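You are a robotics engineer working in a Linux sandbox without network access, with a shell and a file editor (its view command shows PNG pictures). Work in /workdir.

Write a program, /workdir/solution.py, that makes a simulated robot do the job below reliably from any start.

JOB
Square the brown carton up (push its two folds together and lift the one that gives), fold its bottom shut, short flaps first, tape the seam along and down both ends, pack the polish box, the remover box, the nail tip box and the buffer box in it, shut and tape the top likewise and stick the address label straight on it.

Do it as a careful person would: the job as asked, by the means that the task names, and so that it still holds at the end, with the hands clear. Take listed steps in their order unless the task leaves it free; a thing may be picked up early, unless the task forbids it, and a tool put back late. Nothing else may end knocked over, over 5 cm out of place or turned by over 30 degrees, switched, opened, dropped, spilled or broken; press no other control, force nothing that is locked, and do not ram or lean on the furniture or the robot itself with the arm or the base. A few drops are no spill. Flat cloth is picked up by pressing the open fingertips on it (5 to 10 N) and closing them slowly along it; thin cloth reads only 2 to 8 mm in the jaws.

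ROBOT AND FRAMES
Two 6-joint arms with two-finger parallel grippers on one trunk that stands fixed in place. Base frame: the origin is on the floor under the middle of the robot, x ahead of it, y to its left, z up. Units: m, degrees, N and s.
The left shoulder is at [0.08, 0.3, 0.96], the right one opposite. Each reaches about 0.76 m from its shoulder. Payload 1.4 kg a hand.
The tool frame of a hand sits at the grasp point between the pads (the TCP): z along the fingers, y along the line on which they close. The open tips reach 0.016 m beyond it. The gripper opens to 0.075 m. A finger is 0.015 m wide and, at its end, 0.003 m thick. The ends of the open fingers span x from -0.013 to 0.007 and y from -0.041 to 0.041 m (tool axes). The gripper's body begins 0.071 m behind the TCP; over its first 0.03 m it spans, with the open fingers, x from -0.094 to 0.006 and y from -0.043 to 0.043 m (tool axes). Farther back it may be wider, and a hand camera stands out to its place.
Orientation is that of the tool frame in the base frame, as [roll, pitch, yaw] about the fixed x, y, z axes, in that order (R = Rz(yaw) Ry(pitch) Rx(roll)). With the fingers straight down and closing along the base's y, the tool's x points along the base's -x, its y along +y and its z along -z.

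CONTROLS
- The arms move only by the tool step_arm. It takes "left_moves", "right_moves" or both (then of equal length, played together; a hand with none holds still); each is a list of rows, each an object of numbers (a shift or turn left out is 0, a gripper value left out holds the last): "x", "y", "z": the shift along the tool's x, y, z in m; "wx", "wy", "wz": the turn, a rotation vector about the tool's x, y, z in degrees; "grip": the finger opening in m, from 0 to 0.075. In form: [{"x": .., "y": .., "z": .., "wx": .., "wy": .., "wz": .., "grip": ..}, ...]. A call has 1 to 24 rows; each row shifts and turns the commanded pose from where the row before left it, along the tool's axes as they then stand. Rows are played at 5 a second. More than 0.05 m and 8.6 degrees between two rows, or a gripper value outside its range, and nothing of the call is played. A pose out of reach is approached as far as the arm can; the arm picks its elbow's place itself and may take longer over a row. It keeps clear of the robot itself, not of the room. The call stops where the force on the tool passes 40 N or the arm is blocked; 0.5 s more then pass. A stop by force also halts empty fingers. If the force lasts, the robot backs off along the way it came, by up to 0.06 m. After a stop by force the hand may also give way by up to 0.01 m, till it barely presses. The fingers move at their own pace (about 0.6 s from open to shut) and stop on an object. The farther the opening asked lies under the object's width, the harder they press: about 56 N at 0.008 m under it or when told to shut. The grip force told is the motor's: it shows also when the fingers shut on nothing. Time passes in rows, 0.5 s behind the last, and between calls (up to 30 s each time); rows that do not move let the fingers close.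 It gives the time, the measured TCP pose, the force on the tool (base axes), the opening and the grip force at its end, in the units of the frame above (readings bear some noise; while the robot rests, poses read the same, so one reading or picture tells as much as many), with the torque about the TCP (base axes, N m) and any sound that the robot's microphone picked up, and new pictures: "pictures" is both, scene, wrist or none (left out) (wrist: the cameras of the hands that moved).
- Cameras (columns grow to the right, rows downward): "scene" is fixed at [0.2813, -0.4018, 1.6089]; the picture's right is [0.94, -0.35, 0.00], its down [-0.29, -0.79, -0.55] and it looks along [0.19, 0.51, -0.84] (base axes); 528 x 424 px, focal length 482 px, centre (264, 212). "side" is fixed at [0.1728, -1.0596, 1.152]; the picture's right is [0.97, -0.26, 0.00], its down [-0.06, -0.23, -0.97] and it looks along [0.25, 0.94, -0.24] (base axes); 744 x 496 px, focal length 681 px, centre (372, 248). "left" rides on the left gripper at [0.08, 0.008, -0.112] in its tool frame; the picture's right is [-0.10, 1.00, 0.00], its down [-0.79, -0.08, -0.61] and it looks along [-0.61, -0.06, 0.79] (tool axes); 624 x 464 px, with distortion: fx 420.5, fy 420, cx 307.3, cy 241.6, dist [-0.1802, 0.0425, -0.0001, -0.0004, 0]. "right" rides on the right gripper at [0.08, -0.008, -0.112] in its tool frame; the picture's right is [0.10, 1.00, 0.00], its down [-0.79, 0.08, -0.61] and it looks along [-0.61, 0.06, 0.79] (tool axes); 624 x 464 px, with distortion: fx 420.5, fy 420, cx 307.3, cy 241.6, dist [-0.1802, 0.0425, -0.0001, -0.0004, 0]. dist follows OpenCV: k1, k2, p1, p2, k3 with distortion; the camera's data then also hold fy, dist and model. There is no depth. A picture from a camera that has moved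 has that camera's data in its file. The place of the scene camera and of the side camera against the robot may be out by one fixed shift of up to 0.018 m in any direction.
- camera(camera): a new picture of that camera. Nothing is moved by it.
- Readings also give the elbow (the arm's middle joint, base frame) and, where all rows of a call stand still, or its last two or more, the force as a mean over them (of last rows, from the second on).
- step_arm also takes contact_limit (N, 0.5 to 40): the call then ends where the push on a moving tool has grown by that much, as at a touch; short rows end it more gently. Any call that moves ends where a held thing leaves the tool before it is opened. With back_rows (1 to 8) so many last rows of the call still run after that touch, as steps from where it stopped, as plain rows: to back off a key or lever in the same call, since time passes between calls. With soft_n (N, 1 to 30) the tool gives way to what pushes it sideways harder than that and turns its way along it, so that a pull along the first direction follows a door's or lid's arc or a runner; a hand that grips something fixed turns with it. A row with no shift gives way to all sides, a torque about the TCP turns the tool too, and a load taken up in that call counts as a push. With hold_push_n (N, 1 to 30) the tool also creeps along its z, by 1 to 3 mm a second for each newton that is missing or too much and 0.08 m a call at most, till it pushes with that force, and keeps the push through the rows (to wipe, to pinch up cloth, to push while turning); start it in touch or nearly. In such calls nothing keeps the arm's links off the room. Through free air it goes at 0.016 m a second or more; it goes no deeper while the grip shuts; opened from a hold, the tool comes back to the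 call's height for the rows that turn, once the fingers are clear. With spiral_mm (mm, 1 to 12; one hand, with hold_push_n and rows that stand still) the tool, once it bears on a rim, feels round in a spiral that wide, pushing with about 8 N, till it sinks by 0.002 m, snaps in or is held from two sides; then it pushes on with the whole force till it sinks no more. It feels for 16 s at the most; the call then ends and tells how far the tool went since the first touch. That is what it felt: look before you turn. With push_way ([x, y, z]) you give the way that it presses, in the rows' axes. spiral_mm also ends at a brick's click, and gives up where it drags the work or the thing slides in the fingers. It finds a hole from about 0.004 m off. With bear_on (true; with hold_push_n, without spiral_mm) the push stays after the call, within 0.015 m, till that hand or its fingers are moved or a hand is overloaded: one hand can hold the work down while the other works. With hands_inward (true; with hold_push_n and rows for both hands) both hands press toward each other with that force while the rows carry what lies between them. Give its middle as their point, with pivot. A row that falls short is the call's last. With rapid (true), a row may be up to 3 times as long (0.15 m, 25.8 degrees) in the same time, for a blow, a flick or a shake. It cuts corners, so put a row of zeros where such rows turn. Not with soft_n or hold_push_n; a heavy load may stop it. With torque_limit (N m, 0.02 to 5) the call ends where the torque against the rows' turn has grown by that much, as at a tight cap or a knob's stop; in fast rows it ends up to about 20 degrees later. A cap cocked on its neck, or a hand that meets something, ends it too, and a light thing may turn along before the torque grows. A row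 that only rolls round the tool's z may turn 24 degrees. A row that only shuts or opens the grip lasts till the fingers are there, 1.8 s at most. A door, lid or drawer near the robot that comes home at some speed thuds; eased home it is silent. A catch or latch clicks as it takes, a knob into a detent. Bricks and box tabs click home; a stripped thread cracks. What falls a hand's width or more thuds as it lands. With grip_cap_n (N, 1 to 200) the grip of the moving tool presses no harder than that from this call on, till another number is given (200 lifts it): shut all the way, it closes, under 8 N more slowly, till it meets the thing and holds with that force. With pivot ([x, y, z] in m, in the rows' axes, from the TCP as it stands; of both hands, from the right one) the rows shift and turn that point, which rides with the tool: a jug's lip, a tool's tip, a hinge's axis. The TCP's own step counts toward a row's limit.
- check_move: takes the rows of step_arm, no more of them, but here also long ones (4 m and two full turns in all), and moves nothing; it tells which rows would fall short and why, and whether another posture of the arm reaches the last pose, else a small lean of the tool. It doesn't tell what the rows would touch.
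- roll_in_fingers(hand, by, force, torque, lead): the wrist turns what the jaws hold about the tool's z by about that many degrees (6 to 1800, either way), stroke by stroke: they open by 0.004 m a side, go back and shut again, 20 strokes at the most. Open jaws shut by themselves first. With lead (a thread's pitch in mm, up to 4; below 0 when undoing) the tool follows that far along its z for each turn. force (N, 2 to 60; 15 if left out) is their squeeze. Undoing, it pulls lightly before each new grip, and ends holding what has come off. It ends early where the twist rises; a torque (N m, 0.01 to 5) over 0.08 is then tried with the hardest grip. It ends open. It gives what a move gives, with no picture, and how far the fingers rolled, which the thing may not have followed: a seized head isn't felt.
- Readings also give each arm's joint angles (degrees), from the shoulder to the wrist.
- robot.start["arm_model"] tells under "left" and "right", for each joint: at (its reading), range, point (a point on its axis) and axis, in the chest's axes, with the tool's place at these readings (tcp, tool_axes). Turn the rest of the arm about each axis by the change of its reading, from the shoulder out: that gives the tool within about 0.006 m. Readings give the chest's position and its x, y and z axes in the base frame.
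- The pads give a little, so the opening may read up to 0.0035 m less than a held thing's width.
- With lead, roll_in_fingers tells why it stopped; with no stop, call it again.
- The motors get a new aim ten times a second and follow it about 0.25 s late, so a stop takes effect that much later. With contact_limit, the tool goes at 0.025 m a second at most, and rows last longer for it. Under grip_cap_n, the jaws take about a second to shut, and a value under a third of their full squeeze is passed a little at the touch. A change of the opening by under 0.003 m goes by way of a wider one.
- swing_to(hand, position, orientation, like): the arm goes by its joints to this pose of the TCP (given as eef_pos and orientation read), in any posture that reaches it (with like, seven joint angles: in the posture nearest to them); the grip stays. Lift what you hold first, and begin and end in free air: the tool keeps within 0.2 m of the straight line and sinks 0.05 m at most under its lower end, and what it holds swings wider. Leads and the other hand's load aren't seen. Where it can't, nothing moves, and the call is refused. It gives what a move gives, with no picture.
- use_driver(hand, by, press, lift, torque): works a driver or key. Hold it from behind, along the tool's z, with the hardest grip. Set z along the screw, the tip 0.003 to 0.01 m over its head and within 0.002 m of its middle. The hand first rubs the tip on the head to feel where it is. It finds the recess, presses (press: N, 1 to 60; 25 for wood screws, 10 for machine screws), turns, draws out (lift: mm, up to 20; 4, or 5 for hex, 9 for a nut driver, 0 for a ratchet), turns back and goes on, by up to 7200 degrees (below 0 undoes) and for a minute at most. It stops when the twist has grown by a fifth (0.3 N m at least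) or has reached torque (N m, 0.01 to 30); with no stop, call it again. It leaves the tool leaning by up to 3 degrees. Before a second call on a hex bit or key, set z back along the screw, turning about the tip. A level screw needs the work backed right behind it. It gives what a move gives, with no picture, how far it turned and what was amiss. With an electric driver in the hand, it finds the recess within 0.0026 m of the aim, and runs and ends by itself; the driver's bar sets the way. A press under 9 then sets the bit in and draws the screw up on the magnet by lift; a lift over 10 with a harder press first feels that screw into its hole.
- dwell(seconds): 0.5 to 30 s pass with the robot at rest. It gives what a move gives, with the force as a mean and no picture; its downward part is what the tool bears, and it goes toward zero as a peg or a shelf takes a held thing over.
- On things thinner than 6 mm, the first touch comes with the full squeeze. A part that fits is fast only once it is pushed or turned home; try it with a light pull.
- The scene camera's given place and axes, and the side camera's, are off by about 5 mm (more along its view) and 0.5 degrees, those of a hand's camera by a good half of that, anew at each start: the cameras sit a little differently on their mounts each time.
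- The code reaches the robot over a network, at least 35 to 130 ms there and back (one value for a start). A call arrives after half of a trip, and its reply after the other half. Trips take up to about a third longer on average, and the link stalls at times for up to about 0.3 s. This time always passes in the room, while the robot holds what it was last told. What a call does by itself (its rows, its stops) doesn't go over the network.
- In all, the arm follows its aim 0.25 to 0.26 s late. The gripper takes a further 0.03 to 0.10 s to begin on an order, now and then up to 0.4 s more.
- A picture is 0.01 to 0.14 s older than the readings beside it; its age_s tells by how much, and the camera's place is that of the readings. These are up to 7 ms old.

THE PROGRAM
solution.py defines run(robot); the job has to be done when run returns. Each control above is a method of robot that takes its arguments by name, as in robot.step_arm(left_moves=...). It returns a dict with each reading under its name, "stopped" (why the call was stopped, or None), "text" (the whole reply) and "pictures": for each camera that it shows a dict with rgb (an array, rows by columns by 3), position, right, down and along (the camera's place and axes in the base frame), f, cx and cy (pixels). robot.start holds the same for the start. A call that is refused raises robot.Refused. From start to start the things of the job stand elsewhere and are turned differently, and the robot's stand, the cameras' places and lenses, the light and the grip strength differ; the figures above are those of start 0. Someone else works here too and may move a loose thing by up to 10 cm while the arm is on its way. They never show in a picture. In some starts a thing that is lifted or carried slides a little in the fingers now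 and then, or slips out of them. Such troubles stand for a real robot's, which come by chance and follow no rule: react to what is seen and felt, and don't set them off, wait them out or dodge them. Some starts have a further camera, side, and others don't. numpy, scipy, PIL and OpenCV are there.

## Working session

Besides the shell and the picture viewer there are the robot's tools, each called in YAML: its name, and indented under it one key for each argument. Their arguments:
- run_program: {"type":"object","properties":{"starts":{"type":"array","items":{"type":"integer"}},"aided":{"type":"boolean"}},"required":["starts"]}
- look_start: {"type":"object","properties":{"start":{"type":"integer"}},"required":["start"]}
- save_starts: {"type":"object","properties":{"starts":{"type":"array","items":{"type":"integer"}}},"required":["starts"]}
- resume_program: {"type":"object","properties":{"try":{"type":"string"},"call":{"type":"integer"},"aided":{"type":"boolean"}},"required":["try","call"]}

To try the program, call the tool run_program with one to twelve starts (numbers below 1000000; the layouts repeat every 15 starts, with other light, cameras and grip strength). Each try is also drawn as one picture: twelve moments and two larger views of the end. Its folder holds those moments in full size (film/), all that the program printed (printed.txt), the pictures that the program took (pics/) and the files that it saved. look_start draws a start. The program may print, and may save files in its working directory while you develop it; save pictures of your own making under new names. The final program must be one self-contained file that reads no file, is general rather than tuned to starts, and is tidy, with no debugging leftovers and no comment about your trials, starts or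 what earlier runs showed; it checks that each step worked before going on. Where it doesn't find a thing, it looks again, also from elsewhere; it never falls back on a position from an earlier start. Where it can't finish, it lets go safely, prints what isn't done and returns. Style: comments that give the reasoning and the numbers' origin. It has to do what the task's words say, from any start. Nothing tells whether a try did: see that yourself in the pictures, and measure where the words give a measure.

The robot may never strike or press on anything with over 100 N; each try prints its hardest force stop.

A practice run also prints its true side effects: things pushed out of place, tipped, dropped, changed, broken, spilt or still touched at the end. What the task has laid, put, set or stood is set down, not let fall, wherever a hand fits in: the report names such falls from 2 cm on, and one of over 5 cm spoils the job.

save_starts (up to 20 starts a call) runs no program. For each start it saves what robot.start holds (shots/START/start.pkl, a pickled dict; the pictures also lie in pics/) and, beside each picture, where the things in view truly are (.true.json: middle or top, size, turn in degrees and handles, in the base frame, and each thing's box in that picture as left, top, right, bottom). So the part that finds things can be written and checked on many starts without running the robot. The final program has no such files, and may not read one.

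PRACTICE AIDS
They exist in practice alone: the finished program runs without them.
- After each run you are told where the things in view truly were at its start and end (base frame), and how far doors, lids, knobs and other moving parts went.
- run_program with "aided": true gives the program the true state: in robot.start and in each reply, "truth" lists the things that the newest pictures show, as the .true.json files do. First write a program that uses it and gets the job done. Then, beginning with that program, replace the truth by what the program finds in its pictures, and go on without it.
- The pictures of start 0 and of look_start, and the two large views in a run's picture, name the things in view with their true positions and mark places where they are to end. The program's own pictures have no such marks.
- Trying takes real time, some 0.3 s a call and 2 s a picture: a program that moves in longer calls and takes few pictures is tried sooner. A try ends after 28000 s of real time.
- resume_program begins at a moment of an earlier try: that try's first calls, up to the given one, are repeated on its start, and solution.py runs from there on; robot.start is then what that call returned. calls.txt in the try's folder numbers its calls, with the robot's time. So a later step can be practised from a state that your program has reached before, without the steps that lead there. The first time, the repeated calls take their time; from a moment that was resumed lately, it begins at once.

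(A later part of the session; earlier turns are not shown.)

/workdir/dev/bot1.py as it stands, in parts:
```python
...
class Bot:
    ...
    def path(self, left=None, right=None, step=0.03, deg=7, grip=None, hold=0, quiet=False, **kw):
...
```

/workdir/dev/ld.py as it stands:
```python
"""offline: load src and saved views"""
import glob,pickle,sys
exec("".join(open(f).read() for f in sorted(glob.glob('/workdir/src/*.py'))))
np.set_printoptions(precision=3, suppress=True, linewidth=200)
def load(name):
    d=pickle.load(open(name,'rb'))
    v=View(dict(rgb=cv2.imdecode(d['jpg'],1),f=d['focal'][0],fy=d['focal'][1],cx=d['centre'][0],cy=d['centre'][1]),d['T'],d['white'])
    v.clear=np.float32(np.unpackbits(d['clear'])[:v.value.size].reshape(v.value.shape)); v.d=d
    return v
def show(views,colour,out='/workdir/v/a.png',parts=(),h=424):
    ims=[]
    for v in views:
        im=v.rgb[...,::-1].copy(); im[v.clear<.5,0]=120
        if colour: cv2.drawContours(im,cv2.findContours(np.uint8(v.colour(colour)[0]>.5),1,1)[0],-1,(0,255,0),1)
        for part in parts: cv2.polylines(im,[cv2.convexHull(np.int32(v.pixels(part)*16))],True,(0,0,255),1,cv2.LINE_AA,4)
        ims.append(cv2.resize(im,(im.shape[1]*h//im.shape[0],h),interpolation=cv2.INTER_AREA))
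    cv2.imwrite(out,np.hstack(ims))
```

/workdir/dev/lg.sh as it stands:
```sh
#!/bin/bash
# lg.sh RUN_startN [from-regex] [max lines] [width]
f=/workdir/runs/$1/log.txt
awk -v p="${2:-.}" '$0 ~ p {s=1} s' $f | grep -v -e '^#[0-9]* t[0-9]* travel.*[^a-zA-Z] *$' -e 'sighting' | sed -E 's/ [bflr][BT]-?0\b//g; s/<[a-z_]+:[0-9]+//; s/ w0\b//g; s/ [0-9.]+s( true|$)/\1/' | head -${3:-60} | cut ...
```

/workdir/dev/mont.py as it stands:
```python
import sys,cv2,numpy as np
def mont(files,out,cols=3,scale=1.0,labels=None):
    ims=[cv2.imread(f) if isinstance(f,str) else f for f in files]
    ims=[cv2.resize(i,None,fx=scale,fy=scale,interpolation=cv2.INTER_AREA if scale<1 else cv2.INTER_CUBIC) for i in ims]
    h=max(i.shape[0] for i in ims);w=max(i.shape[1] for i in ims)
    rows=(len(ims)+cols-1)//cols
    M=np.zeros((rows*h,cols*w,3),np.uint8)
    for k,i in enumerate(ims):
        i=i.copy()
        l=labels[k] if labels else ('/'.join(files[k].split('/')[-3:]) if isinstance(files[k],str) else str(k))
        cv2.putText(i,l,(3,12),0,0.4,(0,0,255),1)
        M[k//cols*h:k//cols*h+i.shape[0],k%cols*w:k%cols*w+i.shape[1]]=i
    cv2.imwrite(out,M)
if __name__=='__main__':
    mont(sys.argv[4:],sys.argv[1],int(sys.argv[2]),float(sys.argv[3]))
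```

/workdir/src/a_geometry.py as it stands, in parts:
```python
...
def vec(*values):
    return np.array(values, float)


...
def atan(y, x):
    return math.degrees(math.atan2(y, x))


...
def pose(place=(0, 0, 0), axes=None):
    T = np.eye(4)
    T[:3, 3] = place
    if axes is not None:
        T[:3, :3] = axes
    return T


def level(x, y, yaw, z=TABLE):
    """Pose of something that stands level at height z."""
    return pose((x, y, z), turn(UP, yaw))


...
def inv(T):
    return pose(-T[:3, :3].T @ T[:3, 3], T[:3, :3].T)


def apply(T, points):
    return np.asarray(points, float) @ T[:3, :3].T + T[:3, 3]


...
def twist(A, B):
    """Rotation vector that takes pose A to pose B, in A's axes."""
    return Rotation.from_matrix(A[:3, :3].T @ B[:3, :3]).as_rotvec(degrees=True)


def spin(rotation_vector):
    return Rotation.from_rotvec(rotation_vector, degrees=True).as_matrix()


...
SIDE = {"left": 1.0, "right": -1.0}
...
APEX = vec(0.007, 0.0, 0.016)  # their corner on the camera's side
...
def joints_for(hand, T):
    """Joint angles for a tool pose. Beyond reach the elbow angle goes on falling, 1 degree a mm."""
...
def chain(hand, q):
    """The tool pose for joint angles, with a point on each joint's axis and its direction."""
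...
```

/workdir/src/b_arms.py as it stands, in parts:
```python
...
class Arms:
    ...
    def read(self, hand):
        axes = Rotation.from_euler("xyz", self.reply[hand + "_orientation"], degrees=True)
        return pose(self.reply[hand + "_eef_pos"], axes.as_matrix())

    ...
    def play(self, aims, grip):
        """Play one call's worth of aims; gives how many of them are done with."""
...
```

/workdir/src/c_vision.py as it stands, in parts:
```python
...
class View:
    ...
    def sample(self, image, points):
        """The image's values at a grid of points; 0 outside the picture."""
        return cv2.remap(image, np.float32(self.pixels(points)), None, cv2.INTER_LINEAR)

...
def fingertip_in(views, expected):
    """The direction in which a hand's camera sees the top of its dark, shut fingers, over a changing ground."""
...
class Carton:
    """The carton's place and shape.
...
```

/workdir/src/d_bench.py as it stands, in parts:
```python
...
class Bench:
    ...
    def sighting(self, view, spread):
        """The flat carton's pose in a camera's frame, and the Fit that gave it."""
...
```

run_program:
  starts: [1,4,3]
  aided: true

```text
start 1: the program ran to its end; ended at 266 s after 149 calls; force stops 2, the hardest at 51 N; side effects: none; picture: runs/050_start1/film.png
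truly, at the start (base frame, m): brown carton middle [0.499, -0.104, 0.742], turned -88.0 degrees; polish box middle [0.562, 0.319, 0.763], turned 178.0 degrees; brown carton inside top [0.457, -0.106, 0.818], turned -88.0 degrees; remover box middle [0.559, 0.236, 0.765], turned 178.0 degrees; nail tip box middle [0.439, 0.323, 0.757], turned 178.0 degrees; buffer box middle [0.436, 0.24, 0.759], turned 178.0 degrees; address label middle [0.481, 0.129, 0.821], turned 178.0 degrees; brown carton left bottom flap middle [0.416, -0.077, 0.748], turned to 0.0 degrees (shut 90.0, open 0.0); brown carton front bottom flap middle [0.413, -0.107, 0.742], turned to 0.0 degrees (shut 90.0, open 0.0); label feeder middle [0.48, 0.091, 0.783], turned 178.0 degrees; brown carton back bottom flap middle [0.418, -0.257, 0.751], turned to 0.0 degrees (shut 90.0, open 0.0); brown carton left wall middle [0.498, -0.074, 0.748], turned to 2.0 degrees (shut 90.0, open 0.0); green work board middle [0.503, 0.196, 0.743], turned 178.0 degrees; brown carton right bottom flap middle [0.423, -0.287, 0.744], turned to -0.0 degrees (shut 90.0, open 0.0); brown carton back wall middle [0.504, -0.254, 0.751], turned to 178.0 degrees (shut 90.0, open 0.0); brown carton right wall middle [0.506, -0.284, 0.744], turned to 2.0 degrees (shut 90.0, open 0.0)
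truly, at the end (base frame, m): brown carton middle [0.487, -0.08, 0.742], turned -90.0 degrees; polish box middle [0.562, 0.319, 0.763], turned 178.0 degrees; brown carton inside top [0.445, -0.079, 0.818], turned -90.0 degrees; remover box middle [0.559, 0.236, 0.765], turned 178.0 degrees; nail tip box middle [0.439, 0.323, 0.757], turned 178.0 degrees; buffer box middle [0.436, 0.24, 0.759], turned 178.0 degrees; address label middle [0.481, 0.129, 0.821], turned 178.0 degrees; brown carton left bottom flap middle [0.405, -0.049, 0.748], turned to 0.4 degrees (shut 90.0, open 0.0); label feeder middle [0.48, 0.091, 0.783], turned 178.0 degrees; brown carton right bottom flap middle [0.404, -0.259, 0.744], turned to -0.0 degrees (shut 90.0, open 0.0); brown carton back bottom flap middle [0.4, -0.229, 0.751], turned to 0.0 degrees (shut 90.0, open 0.0); brown carton front bottom flap middle [0.401, -0.079, 0.742], turned to 0.0 degrees (shut 90.0, open 0.0); brown carton right wall middle [0.486, -0.26, 0.744], turned to 2.0 degrees (shut 90.0, open 0.0); brown carton left wall middle [0.487, -0.049, 0.748], turned to 2.0 degrees (shut 90.0, open 0.0); brown carton back wall middle [0.487, -0.229, 0.751], turned to 178.0 degrees (shut 90.0, open 0.0); brown carton right top flap middle [0.569, -0.26, 0.744], turned to -0.0 degrees (shut 90.0, open 0.0)
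truly, parts that move: brown carton left bottom flap turns from 90 (shut) to 0 (open) degrees: 0 at the start, 0 to 0.4 on the way, 0.4 at the end; brown carton front bottom flap turns from 90 (shut) to 0 (open) degrees: 0 at the start, 0 to 0 on the way, 0 at the end; brown carton back bottom flap turns from 90 (shut) to 0 (open) degrees: 0 at the start, 0 to 0 on the way, 0 at the end; brown carton left wall turns from 90 (shut) to 0 (open) degrees: 2 at the start, 2 to 2 on the way, 2 at the end; brown carton right bottom flap turns from 90 (shut) to 0 (open) degrees: -0 at the start, -0 to -0 on the way, -0 at the end; brown carton back wall turns from 90 (shut) to 0 (open) degrees: 178 at the start, 178 to 178 on the way, 178 at the end; brown carton right wall turns from 90 (shut) to 0 (open) degrees: 2 at the start, 2 to 2 on the way, 2 at the end; brown carton back top flap turns from 90 (shut) to 0 (open) degrees: 0 at the start, 0 to 0 on the way, 0 at the end
FAILED square_up Trouble('the carton does not stay open')
C[ 0.487 -0.154  0.746] y-0 p-0 r0 w2 bB0 fB0 lB0 rB-0 bT0 rT-0

start 4: the program ran to its end; ended at 156 s after 70 calls; force stops 0; side effects: none; picture: runs/050_start4/film.png
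truly, at the start (base frame, m): brown carton middle [0.455, -0.071, 0.742], turned -72.0 degrees; polish box middle [0.424, 0.329, 0.763], turned -77.0 degrees; brown carton inside top [0.415, -0.084, 0.818], turned -72.0 degrees; remover box middle [0.505, 0.347, 0.765], turned -77.0 degrees; nail tip box middle [0.451, 0.209, 0.757], turned -77.0 degrees; buffer box middle [0.532, 0.227, 0.759], turned -77.0 degrees; address label middle [0.629, 0.297, 0.821], turned -77.0 degrees; brown carton left bottom flap middle [0.367, -0.068, 0.748], turned to 0.0 degrees (shut 90.0, open 0.0); brown carton front bottom flap middle [0.372, -0.098, 0.742], turned to 0.0 degrees (shut 90.0, open 0.0); brown carton left wall middle [0.445, -0.043, 0.748], turned to 2.0 degrees (shut 90.0, open 0.0); green work board middle [0.558, 0.302, 0.743], turned -77.0 degrees; brown carton back bottom flap middle [0.418, -0.241, 0.751], turned to 0.0 degrees (shut 90.0, open 0.0); brown carton left top flap middle [0.524, -0.018, 0.748], turned to 0.0 degrees (shut 90.0, open 0.0); brown carton right bottom flap middle [0.431, -0.268, 0.744], turned to -0.0 degrees (shut 90.0, open 0.0); brown carton front top flap middle [0.537, -0.045, 0.742], turned to 0.0 degrees (shut 90.0, open 0.0); brown carton back wall middle [0.501, -0.214, 0.751], turned to 178.0 degrees (shut 90.0, open 0.0)
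truly, at the end (base frame, m): brown carton middle [0.342, 0.022, 0.864], turned -107.0 degrees; polish box middle [0.424, 0.329, 0.763], turned -77.0 degrees; brown carton inside top [0.415, 0.0, 0.906], turned -107.0 degrees; remover box middle [0.505, 0.347, 0.765], turned -77.0 degrees; nail tip box middle [0.451, 0.209, 0.757], turned -77.0 degrees; buffer box middle [0.532, 0.227, 0.759], turned -77.0 degrees; address label middle [0.629, 0.297, 0.821], turned -77.0 degrees; brown carton right bottom flap middle [0.385, -0.097, 0.946], turned to -0.0 degrees (shut 90.0, open 0.0); brown carton left bottom flap middle [0.448, 0.107, 0.946], turned to 0.0 degrees (shut 90.0, open 0.0); brown carton front bottom flap middle [0.342, 0.022, 0.95], turned to 0.1 degrees (shut 90.0, open 0.0); brown carton right wall middle [0.385, -0.097, 0.864], turned to 94.3 degrees (shut 90.0, open 0.0); brown carton left wall middle [0.448, 0.107, 0.864], turned to 94.3 degrees (shut 90.0, open 0.0); brown carton back bottom flap middle [0.491, -0.012, 0.95], turned to 0.0 degrees (shut 90.0, open 0.0); brown carton right top flap middle [0.385, -0.097, 0.782], turned to -0.0 degrees (shut 90.0, open 0.0); brown carton left top flap middle [0.448, 0.107, 0.782], turned to 0.0 degrees (shut 90.0, open 0.0); brown carton back wall middle [0.491, -0.012, 0.864], turned to 85.7 degrees (shut 90.0, open 0.0)
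truly, parts that move: brown carton left bottom flap turns from 90 (shut) to 0 (open) degrees: 0 at the start, 0 to 0 on the way, 0 at the end; brown carton front bottom flap turns from 90 (shut) to 0 (open) degrees: 0 at the start, 0 to 0.1 on the way, 0.1 at the end; brown carton left wall turns from 90 (shut) to 0 (open) degrees: 2 at the start, 2 to 135 on the way, 94.3 at the end; brown carton back bottom flap turns from 90 (shut) to 0 (open) degrees: 0 at the start, 0 to 0 on the way, 0 at the end; brown carton left top flap turns from 90 (shut) to 0 (open) degrees: 0 at the start, 0 to 0 on the way, 0 at the end; brown carton right bottom flap turns from 90 (shut) to 0 (open) degrees: -0 at the start, -0 to -0 on the way, -0 at the end; brown carton front top flap turns from 90 (shut) to 0 (open) degrees: 0 at the start, 0 to 0 on the way, 0 at the end; brown carton back wall turns from 90 (shut) to 0 (open) degrees: 178 at the start, 45 to 178 on the way, 85.7 at the end
C[0.416 0.005 0.864] y-17 p90 r-0 w94 bB0 fB0 lB0 rB-0 lT0 rT-0

start 3: the program ran to its end; ended at 175 s after 87 calls; force stops 0; side effects: none; picture: runs/050_start3/film.png
truly, at the start (base frame, m): brown carton middle [0.328, -0.053, 0.742], turned -78.0 degrees; polish box middle [0.563, 0.154, 0.763], turned 85.0 degrees; brown carton inside top [0.287, -0.062, 0.818], turned -78.0 degrees; remover box middle [0.48, 0.161, 0.765], turned 85.0 degrees; nail tip box middle [0.573, 0.276, 0.757], turned 85.0 degrees; buffer box middle [0.491, 0.283, 0.759], turned 85.0 degrees; address label middle [0.377, 0.245, 0.821], turned 85.0 degrees; label feeder middle [0.339, 0.248, 0.783], turned 85.0 degrees; brown carton left wall middle [0.322, -0.024, 0.748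], turned to 2.0 degrees (shut 90.0, open 0.0); brown carton back wall middle [0.36, -0.2, 0.751], turned to 178.0 degrees (shut 90.0, open 0.0); brown carton front bottom flap middle [0.244, -0.071, 0.742], turned to 0.0 degrees (shut 90.0, open 0.0); brown carton left bottom flap middle [0.241, -0.041, 0.748], turned to 0.0 degrees (shut 90.0, open 0.0); brown carton back bottom flap middle [0.275, -0.218, 0.751], turned to 0.0 degrees (shut 90.0, open 0.0); green work board middle [0.443, 0.219, 0.743], turned 85.0 degrees; brown carton front top flap middle [0.413, -0.035, 0.742], turned to 0.0 degrees (shut 90.0, open 0.0); brown carton left top flap middle [0.402, -0.006, 0.748], turned to 0.0 degrees (shut 90.0, open 0.0)
truly, at the end (base frame, m): brown carton middle [0.337, -0.052, 0.742], turned -84.0 degrees; polish box middle [0.563, 0.154, 0.763], turned 85.0 degrees; brown carton inside top [0.296, -0.057, 0.818], turned -84.0 degrees; remover box middle [0.48, 0.161, 0.765], turned 85.0 degrees; nail tip box middle [0.573, 0.276, 0.757], turned 85.0 degrees; buffer box middle [0.491, 0.283, 0.759], turned 85.0 degrees; address label middle [0.377, 0.245, 0.821], turned 85.0 degrees; brown carton back bottom flap middle [0.253, -0.073, 0.895], turned to 0.0 degrees (shut 90.0, open 0.0); brown carton right bottom flap middle [0.267, -0.173, 0.818], turned to -0.0 degrees (shut 90.0, open 0.0); brown carton back wall middle [0.339, -0.064, 0.895], turned to 94.5 degrees (shut 90.0, open 0.0); brown carton left bottom flap middle [0.245, 0.04, 0.819], turned to 0.0 degrees (shut 90.0, open 0.0); brown carton right wall middle [0.349, -0.164, 0.818], turned to 85.5 degrees (shut 90.0, open 0.0); brown carton left wall middle [0.327, 0.048, 0.819], turned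 to 85.5 degrees (shut 90.0, open 0.0); brown carton back top flap middle [0.425, -0.055, 0.895], turned to 0.0 degrees (shut 90.0, open 0.0); brown carton left top flap middle [0.409, 0.057, 0.819], turned to 0.0 degrees (shut 90.0, open 0.0); brown carton right top flap middle [0.431, -0.156, 0.818], turned to -0.0 degrees (shut 90.0, open 0.0)
truly, parts that move: brown carton left wall turns from 90 (shut) to 0 (open) degrees: 2 at the start, 2 to 135 on the way, 85.5 at the end; brown carton back wall turns from 90 (shut) to 0 (open) degrees: 178 at the start, 45 to 178 on the way, 94.5 at the end; brown carton front bottom flap turns from 90 (shut) to 0 (open) degrees: 0 at the start, 0 to 0.1 on the way, 0.1 at the end; brown carton left bottom flap turns from 90 (shut) to 0 (open) degrees: 0 at the start, 0 to 0 on the way, 0 at the end; brown carton back bottom flap turns from 90 (shut) to 0 (open) degrees: 0 at the start, 0 to 0 on the way, 0 at the end; brown carton front top flap turns from 90 (shut) to 0 (open) degrees: 0 at the start, 0 to 0.1 on the way, 0 at the end; brown carton left top flap turns from 90 (shut) to 0 (open) degrees: 0 at the start, 0 to 0 on the way, 0 at the end; brown carton right bottom flap turns from 90 (shut) to 0 (open) degrees: -0 at the start, -0 to -0 on the way, -0 at the end
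FAILED stand_bottom_up Trouble('the carton does not look as it should')
C[ 0.338 -0.058  0.818] y6 p0 r0 w86 bB0 lB0 rB-0 bT0 lT0 rT-0
```

```bash
cd /workdir && dev/lg.sh 050_start1 'square_up' 16 165; echo; dev/lg.sh 050_start3 'square_up' 40 175 | grep -v 'open_folds'; grep -o 'STOP.*' runs/050_start1/log.txt; python3 dev/mont.py v/a.png 1 0.7 runs/050_start1/fit027.jpg runs/050_start1/fit023.jpg
```

```text
== square_up (call 42)
   search plan:1018 -0.06 -0.0149 5.08 -0.043 -0.0142 0 10.1 14.3 76.2 79.3 cost 2.80 !!
   fit27 fit_carton:782 card m0.90 0.500 -0.184 1.8 true C[ 0.502 -0.179  0.746] y2 p-1 r1 w2
#47 t85 open_folds:1028 L[.499 .003 .763] e[1 0 2] F[1 0 1] R[.494 -.379 .762] e[1 0 1] F[0 0 0] | C[.502 -.179 .746] y2 p-1 r1 w2 
#48 t87 open_folds:1031 L[.499 .001 .743] e[0 -1 7] F[1 0 12] R[.493 -.379 .743] e[1 0 6] F[-2 0 11] 
#49 t91 open_folds:1045 L[.434 -.036 .749] e[0 0 0] F[4 -2 -1] R[.451 -.371 .75 ] e[-1 1 -1] F[2 0 -1] | C[.494 -.175 .746] y5 p0 r0 w2 
#50 t93 open_folds:1047 L[.437 -.044 .756] e[-1 2 0] F[0 0 1] R[.447 -.364 .754] e[0 0 -1] F[1 -1 -1] | C[.493 -.171 .747] y5 p-0 r0 w2 
#51 t95 square_up:962 L[.436 -.034 .803] e[-1 0 -4] F[1 -1 -1] R[.448 -.373 .803] e[1 0 -1] F[1 0 -1] | C[.493 -.171 .746] y5 p0 r0 w2 
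   fit28 fit_carton:782 card m0.99 0.495 -0.178 3.1 0.6 true C[ 0.493 -0.171  0.746] y5 p0 r0 w2
   search plan:1018 -0.06 -0.0274 1.76 -0.0739 0.0284 0.297 10.1 13.5 77.7 63.7 cost 7.76 !!
   fit29 fit_carton:782 card m0.83 0.494 -0.174 5.8 true C[ 0.493 -0.171  0.746] y5 p1 r1 w2
#60 t110 open_folds:1028 L[.475 .039 .816] e[-43 24 55] F[-4 2 3] R[.541 -.366 .796] e[2 1 33] F[0 -1 0] | C[.493 -.17 .746] y5 p-1 r0 w2 STOP stopped in row 5 (left
#61 t112 square_up:962 L[.483 .044 .822] e[6 -3 -4] F[1 -1 0] R[.542 -.377 .846] e[1 -1 0] F[0 0 -1] | C[.493 -.171 .746] y5 p1 r1 w2 
   fit30 fit_carton:782 card m0.98 0.495 -0.178 3.0 0.5 true C[ 0.493 -0.171  0.746] y5 p0 r0 w2
   search plan:1018 -0.06 -0.028 1.2 -0.0407 0.0276 0.204 10 11.6 78 75.1 cost 7.65 !!
   fit31 fit_carton:782 card m0.80 0.492 -0.174 6.1 true C[ 0.493 -0.171  0.746] y5 p1 r1 w2

== square_up (call 50)
   search plan:1018 0.0101 0.000185 -5.4 -0.0017 0.0019 12.7 14.2 13.9 86.6 85.5 cost 0.00
   fit27 fit_carton:782 card m1.00 0.337 -0.128 13.0 true C[ 0.344 -0.126  0.746] y12 p-1 r1 w2
   fit28 fit_carton:782 card m0.97 0.334 -0.058 6.4 86.3 true C[ 0.338 -0.058  0.818] y6 p0 r0 w86
== stand_bottom_up (call 69)
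   search tip_over:1094 41.7 52 cost 6.37 !!
   search work_spot:1121 0.36 -0.0433 cost 0.00
   search tip_over:1104 0.36 -0.0433 -4.15 43 88 cost 0.00
#70 t148 travel:736 L[.298 .076 .857] e[10 -5 21] F[0 1 1] R[.326 -.208 .872] e[7 -2 24] F[0 0 1] | C[.338 -.058 .818] y6 p0 r0 w86 left hand out of reach, approached as far a
#73 t151 tip_over:1108 L[.298 .076 .857] e[9 45 32] F[0 0 1] R[.321 -.203 .845] e[20 -44 18] F[1 -1 0] left hand out of reach, approached as far as the arm can: row 1 (row 1: 
#74 t152 tip_over:1110 L[.298 .076 .857] e[-52 18 -71] F[-1 0 1] R[.319 -.202 .852] e[-17 -63 -84] F[1 0 -2] left hand out of reach, approached as far as the arm can: row 1 (r
#75 t157 tip_over:1113 L[.348 .056 .928] e[-1 0 0] F[-2 0 -1] R[.331 -.201 .854] e[-17 -60 -82] F[0 0 0] | C[.338 -.058 .818] y6 p0 r0 w86 
#76 t158 tip_over:1113 L[.353 .055 .935] e[0 -1 0] F[-1 0 0] R[.331 -.201 .854] e[-17 -60 -82] F[1 -1 0] 
#77 t160 tip_over:1115 L[.352 .054 .906] e[-1 -1 0] F[0 -1 1] R[.332 -.203 .825] e[-15 -62 -82] F[0 0 0] 
#78 t162 tip_over:1116 L[.363 .09 .888] e[-1 -1 0] F[-2 -1 1] R[.33 -.239 .82 ] e[-11 -62 -81] F[-1 0 0] | C[.338 -.058 .818] y6 p0 r0 w86 
   fit29 fit_carton:782 card m0.59 0.330 -0.058 -13.7 98.9 15.2 38.5 28.2 -7.5 -37.3 -24.3 true C[ 0.338 -0.058  0.818] y6 p0 r0 w86
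   fit30 fit_carton:782 card m0.56 0.329 -0.058 -9.8 99.5 10.7 34.9 30.7 -4.1 -25.7 -26.4 true C[ 0.338 -0.058  0.818] y6 p0 r0 w86
Traceback (most recent call last):
  File "solution.py", line 1216, in run
    log("== %s (call %d)" % (step, SPY.n)); exec(step if "(" in step else "job.%s()" % step, globals(), dict(job=job))
                                            ~~~~^^^^^^^^^^^^^^^^^^^^^^^^^^^^^^^^^^^^^^^^^^^^^^^^^^^^^^^^^^^^^^^^^^^^^^
  File "<string>", line 1, in <module>
  File "solution.py", line 1127, in stand_bottom_up
    self.see_carton(corner=15, flaps=5)
    ~~~~~~~~~~~~~~~^^^^^^^^^^^^^^^^^^^^
  File "solution.py", line 807, in see_carton
    raise Trouble("the carton does not look as it should")
<run_path>.Trouble: the carton does not look as it should

STOP stopped in row 5 (left hand): the force on the tool passed its limit at 51 N (the readings 
STOP stopped in row 5 (left hand): the force on the tool passed its limit at 41 N (the readings 
```

View /workdir/v/a.png

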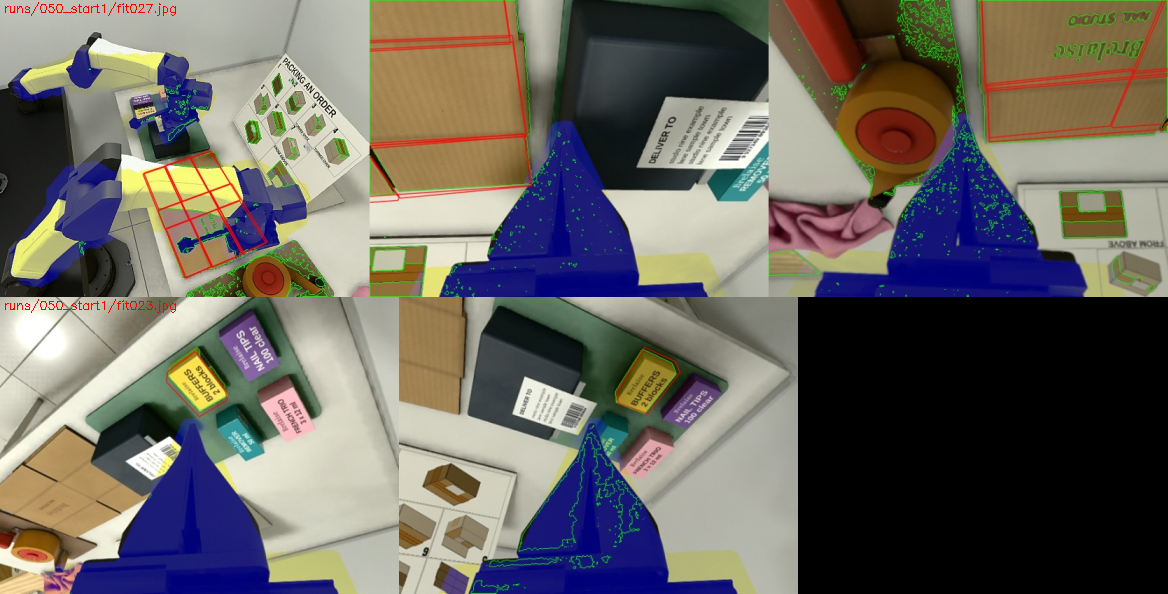

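```bash
cd /workdir && cat > dev/cal.py <<'EOF'
exec(open('/workdir/dev/ld.py').read())
import os
def gather(run):
    f=f'/tmp/cal_{run}.pkl'
    if os.path.exists(f): return pickle.load(open(f,'rb'))
    b=Bench.__new__(Bench); vals=pickle.load(open(f'/workdir/runs/{run}/fit001.pkl','rb'))['values']; b.carton=Carton(*vals,lying=True)
    sights,tips,mount=[],{},{}
    for h in SIDE:
        vs=[load(f) for f in sorted(glob.glob(f'/workdir/runs/{run}/view*_{h}.pkl'))[:6]]
        for v in vs:
            seen,fit=b.sighting(v,[.03]*3+[4]*3)
            sights.append((h,joints_for(h,v.d['at'][h]),seen,fit.covariance,fit.match))
        mount[h]=inv(v.d['at'][h])@v.T; tips[h]=fingertip_in(vs,apply(v.d['at'][h],APEX))
    K=v.d['K']; out=dict(sights=sights,tips=tips,mount=mount,guess=vals[:3],true=vec(K[0,3],K[1,3],atan(-K[0,1],K[1,1])))
    pickle.dump(out,open(f,'wb')); return out
def solve(d,usual,tipsd=.003,robust=12,verbose=False,play=(.002,.4)):
    def corrected(x): return {h:(e[:6],d['mount'][h]@pose(e[6:9],spin(e[9:12]))) for h,e in zip(SIDE,x[3:].reshape(2,-1)*usual)}
    def raw(x):
        spot,b=level(*x[:3]),corrected(x); out=[]
        for h,q,seen,cov,m in d['sights']:
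            f=chain(h,q+b[h][0])[0]@b[h][1]@seen; out.append([*apply(inv(spot),f[:3,3]),*twist(spot,f)])
        return np.array(out),[apply(inv(b[h][1]),APEX)[:2]/apply(inv(b[h][1]),APEX)[2]-d['tips'][h] for h in SIDE]
    W=[np.linalg.cholesky(np.linalg.inv(s[3]+np.diag([play[0]]*3+[play[1]]*3)**2)).T for s in d['sights']]
    def mis(x):
        r,t=raw(x); terms=[w@e for w,e in zip(W,r)]+[e/tipsd for e in t]
        return np.concatenate([x[3:]]+[e/(1+e@e/robust)**.25 for e in terms])
    s=least_squares(mis,[*d['guess'],*np.zeros(2*len(usual))],x_scale='jac'); x=s.x; r,t=raw(x)
    print('cost %.1f nfev %d'%(s.cost,s.nfev),'spot err',np.round((x[:3]-d['true'])*(1e3,1e3,1),1),'rms',np.round(np.sqrt((r**2).mean(0))*(1e3,1e3,1e3,1,1,1),1),'tip px',np.round(np.ravel(t)*420,1))
    if verbose: print(np.round(x[3:].reshape(2,-1)*usual*([1]*6+[1e3]*3+[1]*3),1))
    return x,r
USUAL=vec(.6,.6,1,1.5,1.5,2.5,.003,.003,.003,.3,.3,.3)
EOF
cat > /tmp/t.py <<'EOF'
exec(open('/workdir/dev/cal.py').read())
for run in ('050_start1','050_start3','050_start4','045_start6'):
    d=gather(run); print(run); x,r=solve(d,USUAL,verbose=True); solve(d,USUAL,tipsd=1)
    if run=='050_start1': print(np.round(r*(1e3,1e3,1e3,1,1,1),1)); print([round(s[4],2) for s in d['sights']]); print(np.round(np.sqrt(np.diag(d['sights'][0][3]))*(1e3,1e3,1e3,1,1,1),1))
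EOF
python3 /tmp/t.py; grep -c . runs/050_start1/log.txt; grep 'sighting' runs/050_start1/log.txt | cut -c30-150 | head -14
```

```text
050_start1
cost 70.6 nfev 12 spot err [ 1.8 -9.7 -3.1] rms [ 4.4 11.2  5.2  1.4  4.4  0.7] tip px [ 0.5 -0.1  0.1 -0.3]
[[-1.1  0.3  0.9 -0.9 -1.1 -2.3  1.6 -3.6 -4.2  0.3 -0.1 -0. ]
 [-1.8 -0.4  0.   0.9 -0.4  6.   0.1 -1.4 -0.6 -0.1 -0.   0.1]]
cost 67.8 nfev 12 spot err [  2.5 -11.3  -2.8] rms [ 3.7 10.3  5.1  1.4  4.4  0.7] tip px [12.  -1.9  3.1 -6. ]
[[  2.    2.5  -0.1  -0.8  -0.7  -0.8]
 [ -1.3  -0.2   1.9  -0.4  -0.4  -1.4]
 [ -1.4   6.   -0.1  -0.8  -1.   -0.3]
 [  3.6 -33.7 -17.   -4.3 -12.8  -1.5]
 [ 13.  -15.   -1.8  -1.1   7.8   0.3]
 [  5.   -9.6  -0.6  -0.5   2.5   0.5]
 [ -0.6   1.1  -1.5  -0.1  -0.4   0.1]
 [ -2.4   0.5   4.   -0.4  -0.2  -0.4]
 [ -1.3   1.9  -1.9  -0.4  -0.3   0.1]
 [  3.3   0.2  -0.9   0.5  -0.2  -0.5]
 [  0.5  -0.1  -1.7  -0.   -0.5   0.5]
 [  0.7  -2.9   0.2  -0.9   0.9   0.3]]
[np.float64(0.95), np.float64(0.97), np.float64(0.97), np.float64(0.96), np.float64(0.83), np.float64(0.88), np.float64(0.95), np.float64(0.96), np.float64(0.91), np.float64(0.94), np.float64(1.0), np.float64(1.0)]
[2.1 2.2 1.8 1.2 0.8 1. ]
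050_start3
cost 87.4 nfev 8 spot err [-5.  -1.6  0.3] rms [12.   3.8  4.3  1.5  2.7  3.1] tip px [-0.5 -0.2  0.5 -0.4]
[[-0.5  0.2  0.7  1.9 -0.3  0.5 -2.1 -2.3  0.7 -0.1  0.1  0.1]
 [ 0.1 -0.1  0.1  1.1  1.7  0.3  2.2 -3.1 -3.4 -0.3 -0.1 -0.1]]
cost 83.7 nfev 8 spot err [-2.2 -2.1  0.3] rms [11.5  3.5  3.9  1.5  2.7  3.1] tip px [-7.6 -5.2  7.6 -8.2]
050_start4
cost 15.5 nfev 10 spot err [ 3.8 -1.8 -0.2] rms [1.6 1.2 1.7 0.4 0.6 0.4] tip px [-0.4 -0.1  0.4 -0.4]
[[-0.8 -0.   0.5  0.7  0.1  4.8  0.8 -2.  -2.7  0.2  0.3  0. ]
 [-0.2 -0.4  0.1 -1.1  1.1  2.3  1.  -1.7 -0.5 -0.3 -0.2 -0.1]]
cost 12.9 nfev 11 spot err [ 5.6 -2.1 -0.2] rms [1.1 1.4 1.6 0.4 0.5 0.4] tip px [-5.1 -3.6  5.1 -8.4]
045_start6
cost 34.1 nfev 8 spot err [-1.7 -4.7 -1.6] rms [11.   5.   2.4  0.8  1.2  1. ] tip px [-0.2 -0.2 -0.2 -0.3]
[[ 0.1  0.2  0.1 -0.7 -0.7  0.   0.1 -3.2 -0.2  0.   0.2  0.1]
 [-0.3 -0.3  0.4  0.7  1.4  0.1  0.2  1.8  0.3 -0.4  0.1  0. ]]
cost 32.7 nfev 8 spot err [-1.2 -4.8 -1.9] rms [10.8  4.9  2.2  0.8  1.3  1. ] tip px [-4.2 -5.7 -2.5 -5.1]
138
e:827 card m0.95 0.006 -0.019 0.012 -1.3 -2.0 -2.2 0.1s true C[ 0.502 -0.179  0.747] y2 p-0 r0 w2 bB0 fB0 lB0 rB-0 lT0
e:827 card m0.97 0.002 -0.022 0.016 -1.1 -1.8 -2.9 0.2s true C[ 0.502 -0.179  0.746] y2 p0 r0 w2 bB0 fB0 lB0 rB-0 fT0 lT0
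e:827 card m0.97 0.002 -0.019 0.008 -0.8 -1.8 -1.6 0.2s true C[ 0.502 -0.18   0.747] y2 p-0 r0 w2 bB0 fB0 lB0 rB-0 fT0 lT
e:827 card m0.96 0.006 -0.060 -0.008 -4.7 -12.8 -2.7 0.1s true C[ 0.502 -0.18   0.747] y2 p0 r-0 w2 bB0 fB0 lB0 fT0 lT0
e:827 card m0.83 0.010 -0.042 0.004 -0.4 8.0 -1.1 0.2s true C[ 0.502 -0.18   0.747] y2 p-0 r-0 w2 fB0 lB0 bT0 fT0 lT0
e:827 card m0.88 0.002 -0.036 0.005 0.1 2.6 -0.9 0.1s true C[ 0.502 -0.18   0.747] y2 p-0 r-0 w2 fB0 lB0 bT0 fT0 lT0
e:827 card m0.95 0.008 0.001 -0.003 -0.4 -0.8 5.2 0.1s true C[ 0.502 -0.18   0.747] y2 p-0 r0 w2 bB0 fB0 lB0 rB-0 fT0 lT0
e:827 card m0.96 0.004 0.004 0.005 -2.7 0.6 3.9 0.2s true C[ 0.502 -0.18   0.747] y2 p-0 r0 w2 bB0 fB0 lB0 rB-0 fT0 lT0
te:827 card m0.91 0.002 0.003 -0.004 -0.7 -0.9 5.2 0.2s true C[ 0.502 -0.179  0.746] y2 p-0 r0 w2 bB0 fB0 lB0 rB-0 bT0 fT
te:827 card m0.94 0.004 0.001 0.001 -2.7 -2.0 3.5 0.1s true C[ 0.502 -0.179  0.746] y2 p-0 r0 w2 bB0 fB0 lB0 rB-0 bT0 fT0
te:827 card m1.00 -0.002 -0.004 -0.004 -1.6 -3.1 5.1 0.1s true C[ 0.502 -0.179  0.747] y2 p-1 r1 w2 bB0 fB0 lB0 rB-0 bT0 
te:827 card m1.00 -0.000 -0.006 -0.002 -1.5 -0.4 5.4 0.1s true C[ 0.502 -0.179  0.746] y2 p-0 r0 w2 bB0 fB0 rB-0 bT0 fT0 
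872 card m0.97 0.000 0.018 -0.006 -0.3 0.0 2.6 0.2s true C[ 0.502 -0.178  0.747] y2 p-1 r0 w2 bB0 fB0 rB-0 bT0
872 card m0.98 -0.004 0.015 0.004 -0.2 0.0 1.5 0.2s true C[ 0.502 -0.178  0.747] y2 p-1 r0 w2 bB0 fB0 rB-0 bT0
```

```bash
cd /workdir && cat > /tmp/t.py <<'EOF'
exec(open('/workdir/dev/cal.py').read())
bad=[]
for run in ('050_start1','050_start3','050_start4','045_start6'):
    d=gather(run); x,r=solve(d,USUAL)
    bad+=[f'runs/{run}/fit{i+2:03d}.jpg' for i in range(12) if np.abs(r[i,:3]).max()>.012]
    tr=load(sorted(glob.glob(f'runs/{run}/view*'))[-1]).d['truth']; g=tr['brown work board']
    for cam in ('scene','left','right'):
        C,B=[],[]
        for f in sorted(glob.glob(f'runs/{run}/view*{cam}.pkl'))[:7 if cam!='scene' else 1]:
            v=load(f); K=level(*d['true']); G=level(*g['centre'][:2],g['yaw']+90,.746)
            for L,P in ((C,apply(K,[(a,b,.01) for a in (-.07,0,.07) for b in (-.1,0,.1)])),(B,apply(G,[(a,b,0) for a in (-.14,-.1,-.06,.14) for b in (.045,.055)]))):
                ok=v.sample(v.clear,P[None])[0]>.9
                L+=list(np.array([v.sample(im,P[None])[0] for im in (v.hue,v.saturation,v.value)]).T[ok])
        f=lambda L: np.round([*np.median(L,0),np.median([h-16*s for h,s,_ in L])],2) if L else None
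        print('  ',run,cam,f(C),f(B))
os.system('python3 dev/mont.py v/a.png 3 0.75 '+' '.join(bad[:6]))
EOF
python3 /tmp/t.py | grep -v cost
```

```text
   050_start1 scene [35.15  0.44  0.78 28.01] [28.16  0.32  0.58 22.94]
   050_start1 left [35.02  0.45  0.74 27.88] [29.53  0.35  0.52 23.53]
   050_start1 right [35.93  0.45  0.69 28.7 ] [28.27  0.31  0.57 23.21]
   050_start3 scene [35.04  0.49  0.73 27.21] [29.63  0.54  0.44 20.48]
   050_start3 left [34.92  0.44  0.83 27.96] [131.84   0.01   1.04 131.72]
   050_start3 right [34.77  0.45  0.74 27.5 ] [28.03  0.32  0.59 22.09]
   050_start4 scene [34.38  0.44  0.77 27.26] [26.83  0.37  0.49 20.93]
   050_start4 left [34.32  0.46  0.72 26.94] [29.64  0.31  0.68 24.49]
   050_start4 right [34.65  0.46  0.7  27.21] [25.86  0.31  0.56 20.86]
   045_start6 scene [35.07  0.46  0.74 27.67] [31.29  0.51  0.38 22.96]
   045_start6 left [34.62  0.44  0.76 27.59] [29.49  0.46  0.4  22.56]
   045_start6 right [35.17  0.47  0.73 27.71] [28.39  0.41  0.51 21.68]
```

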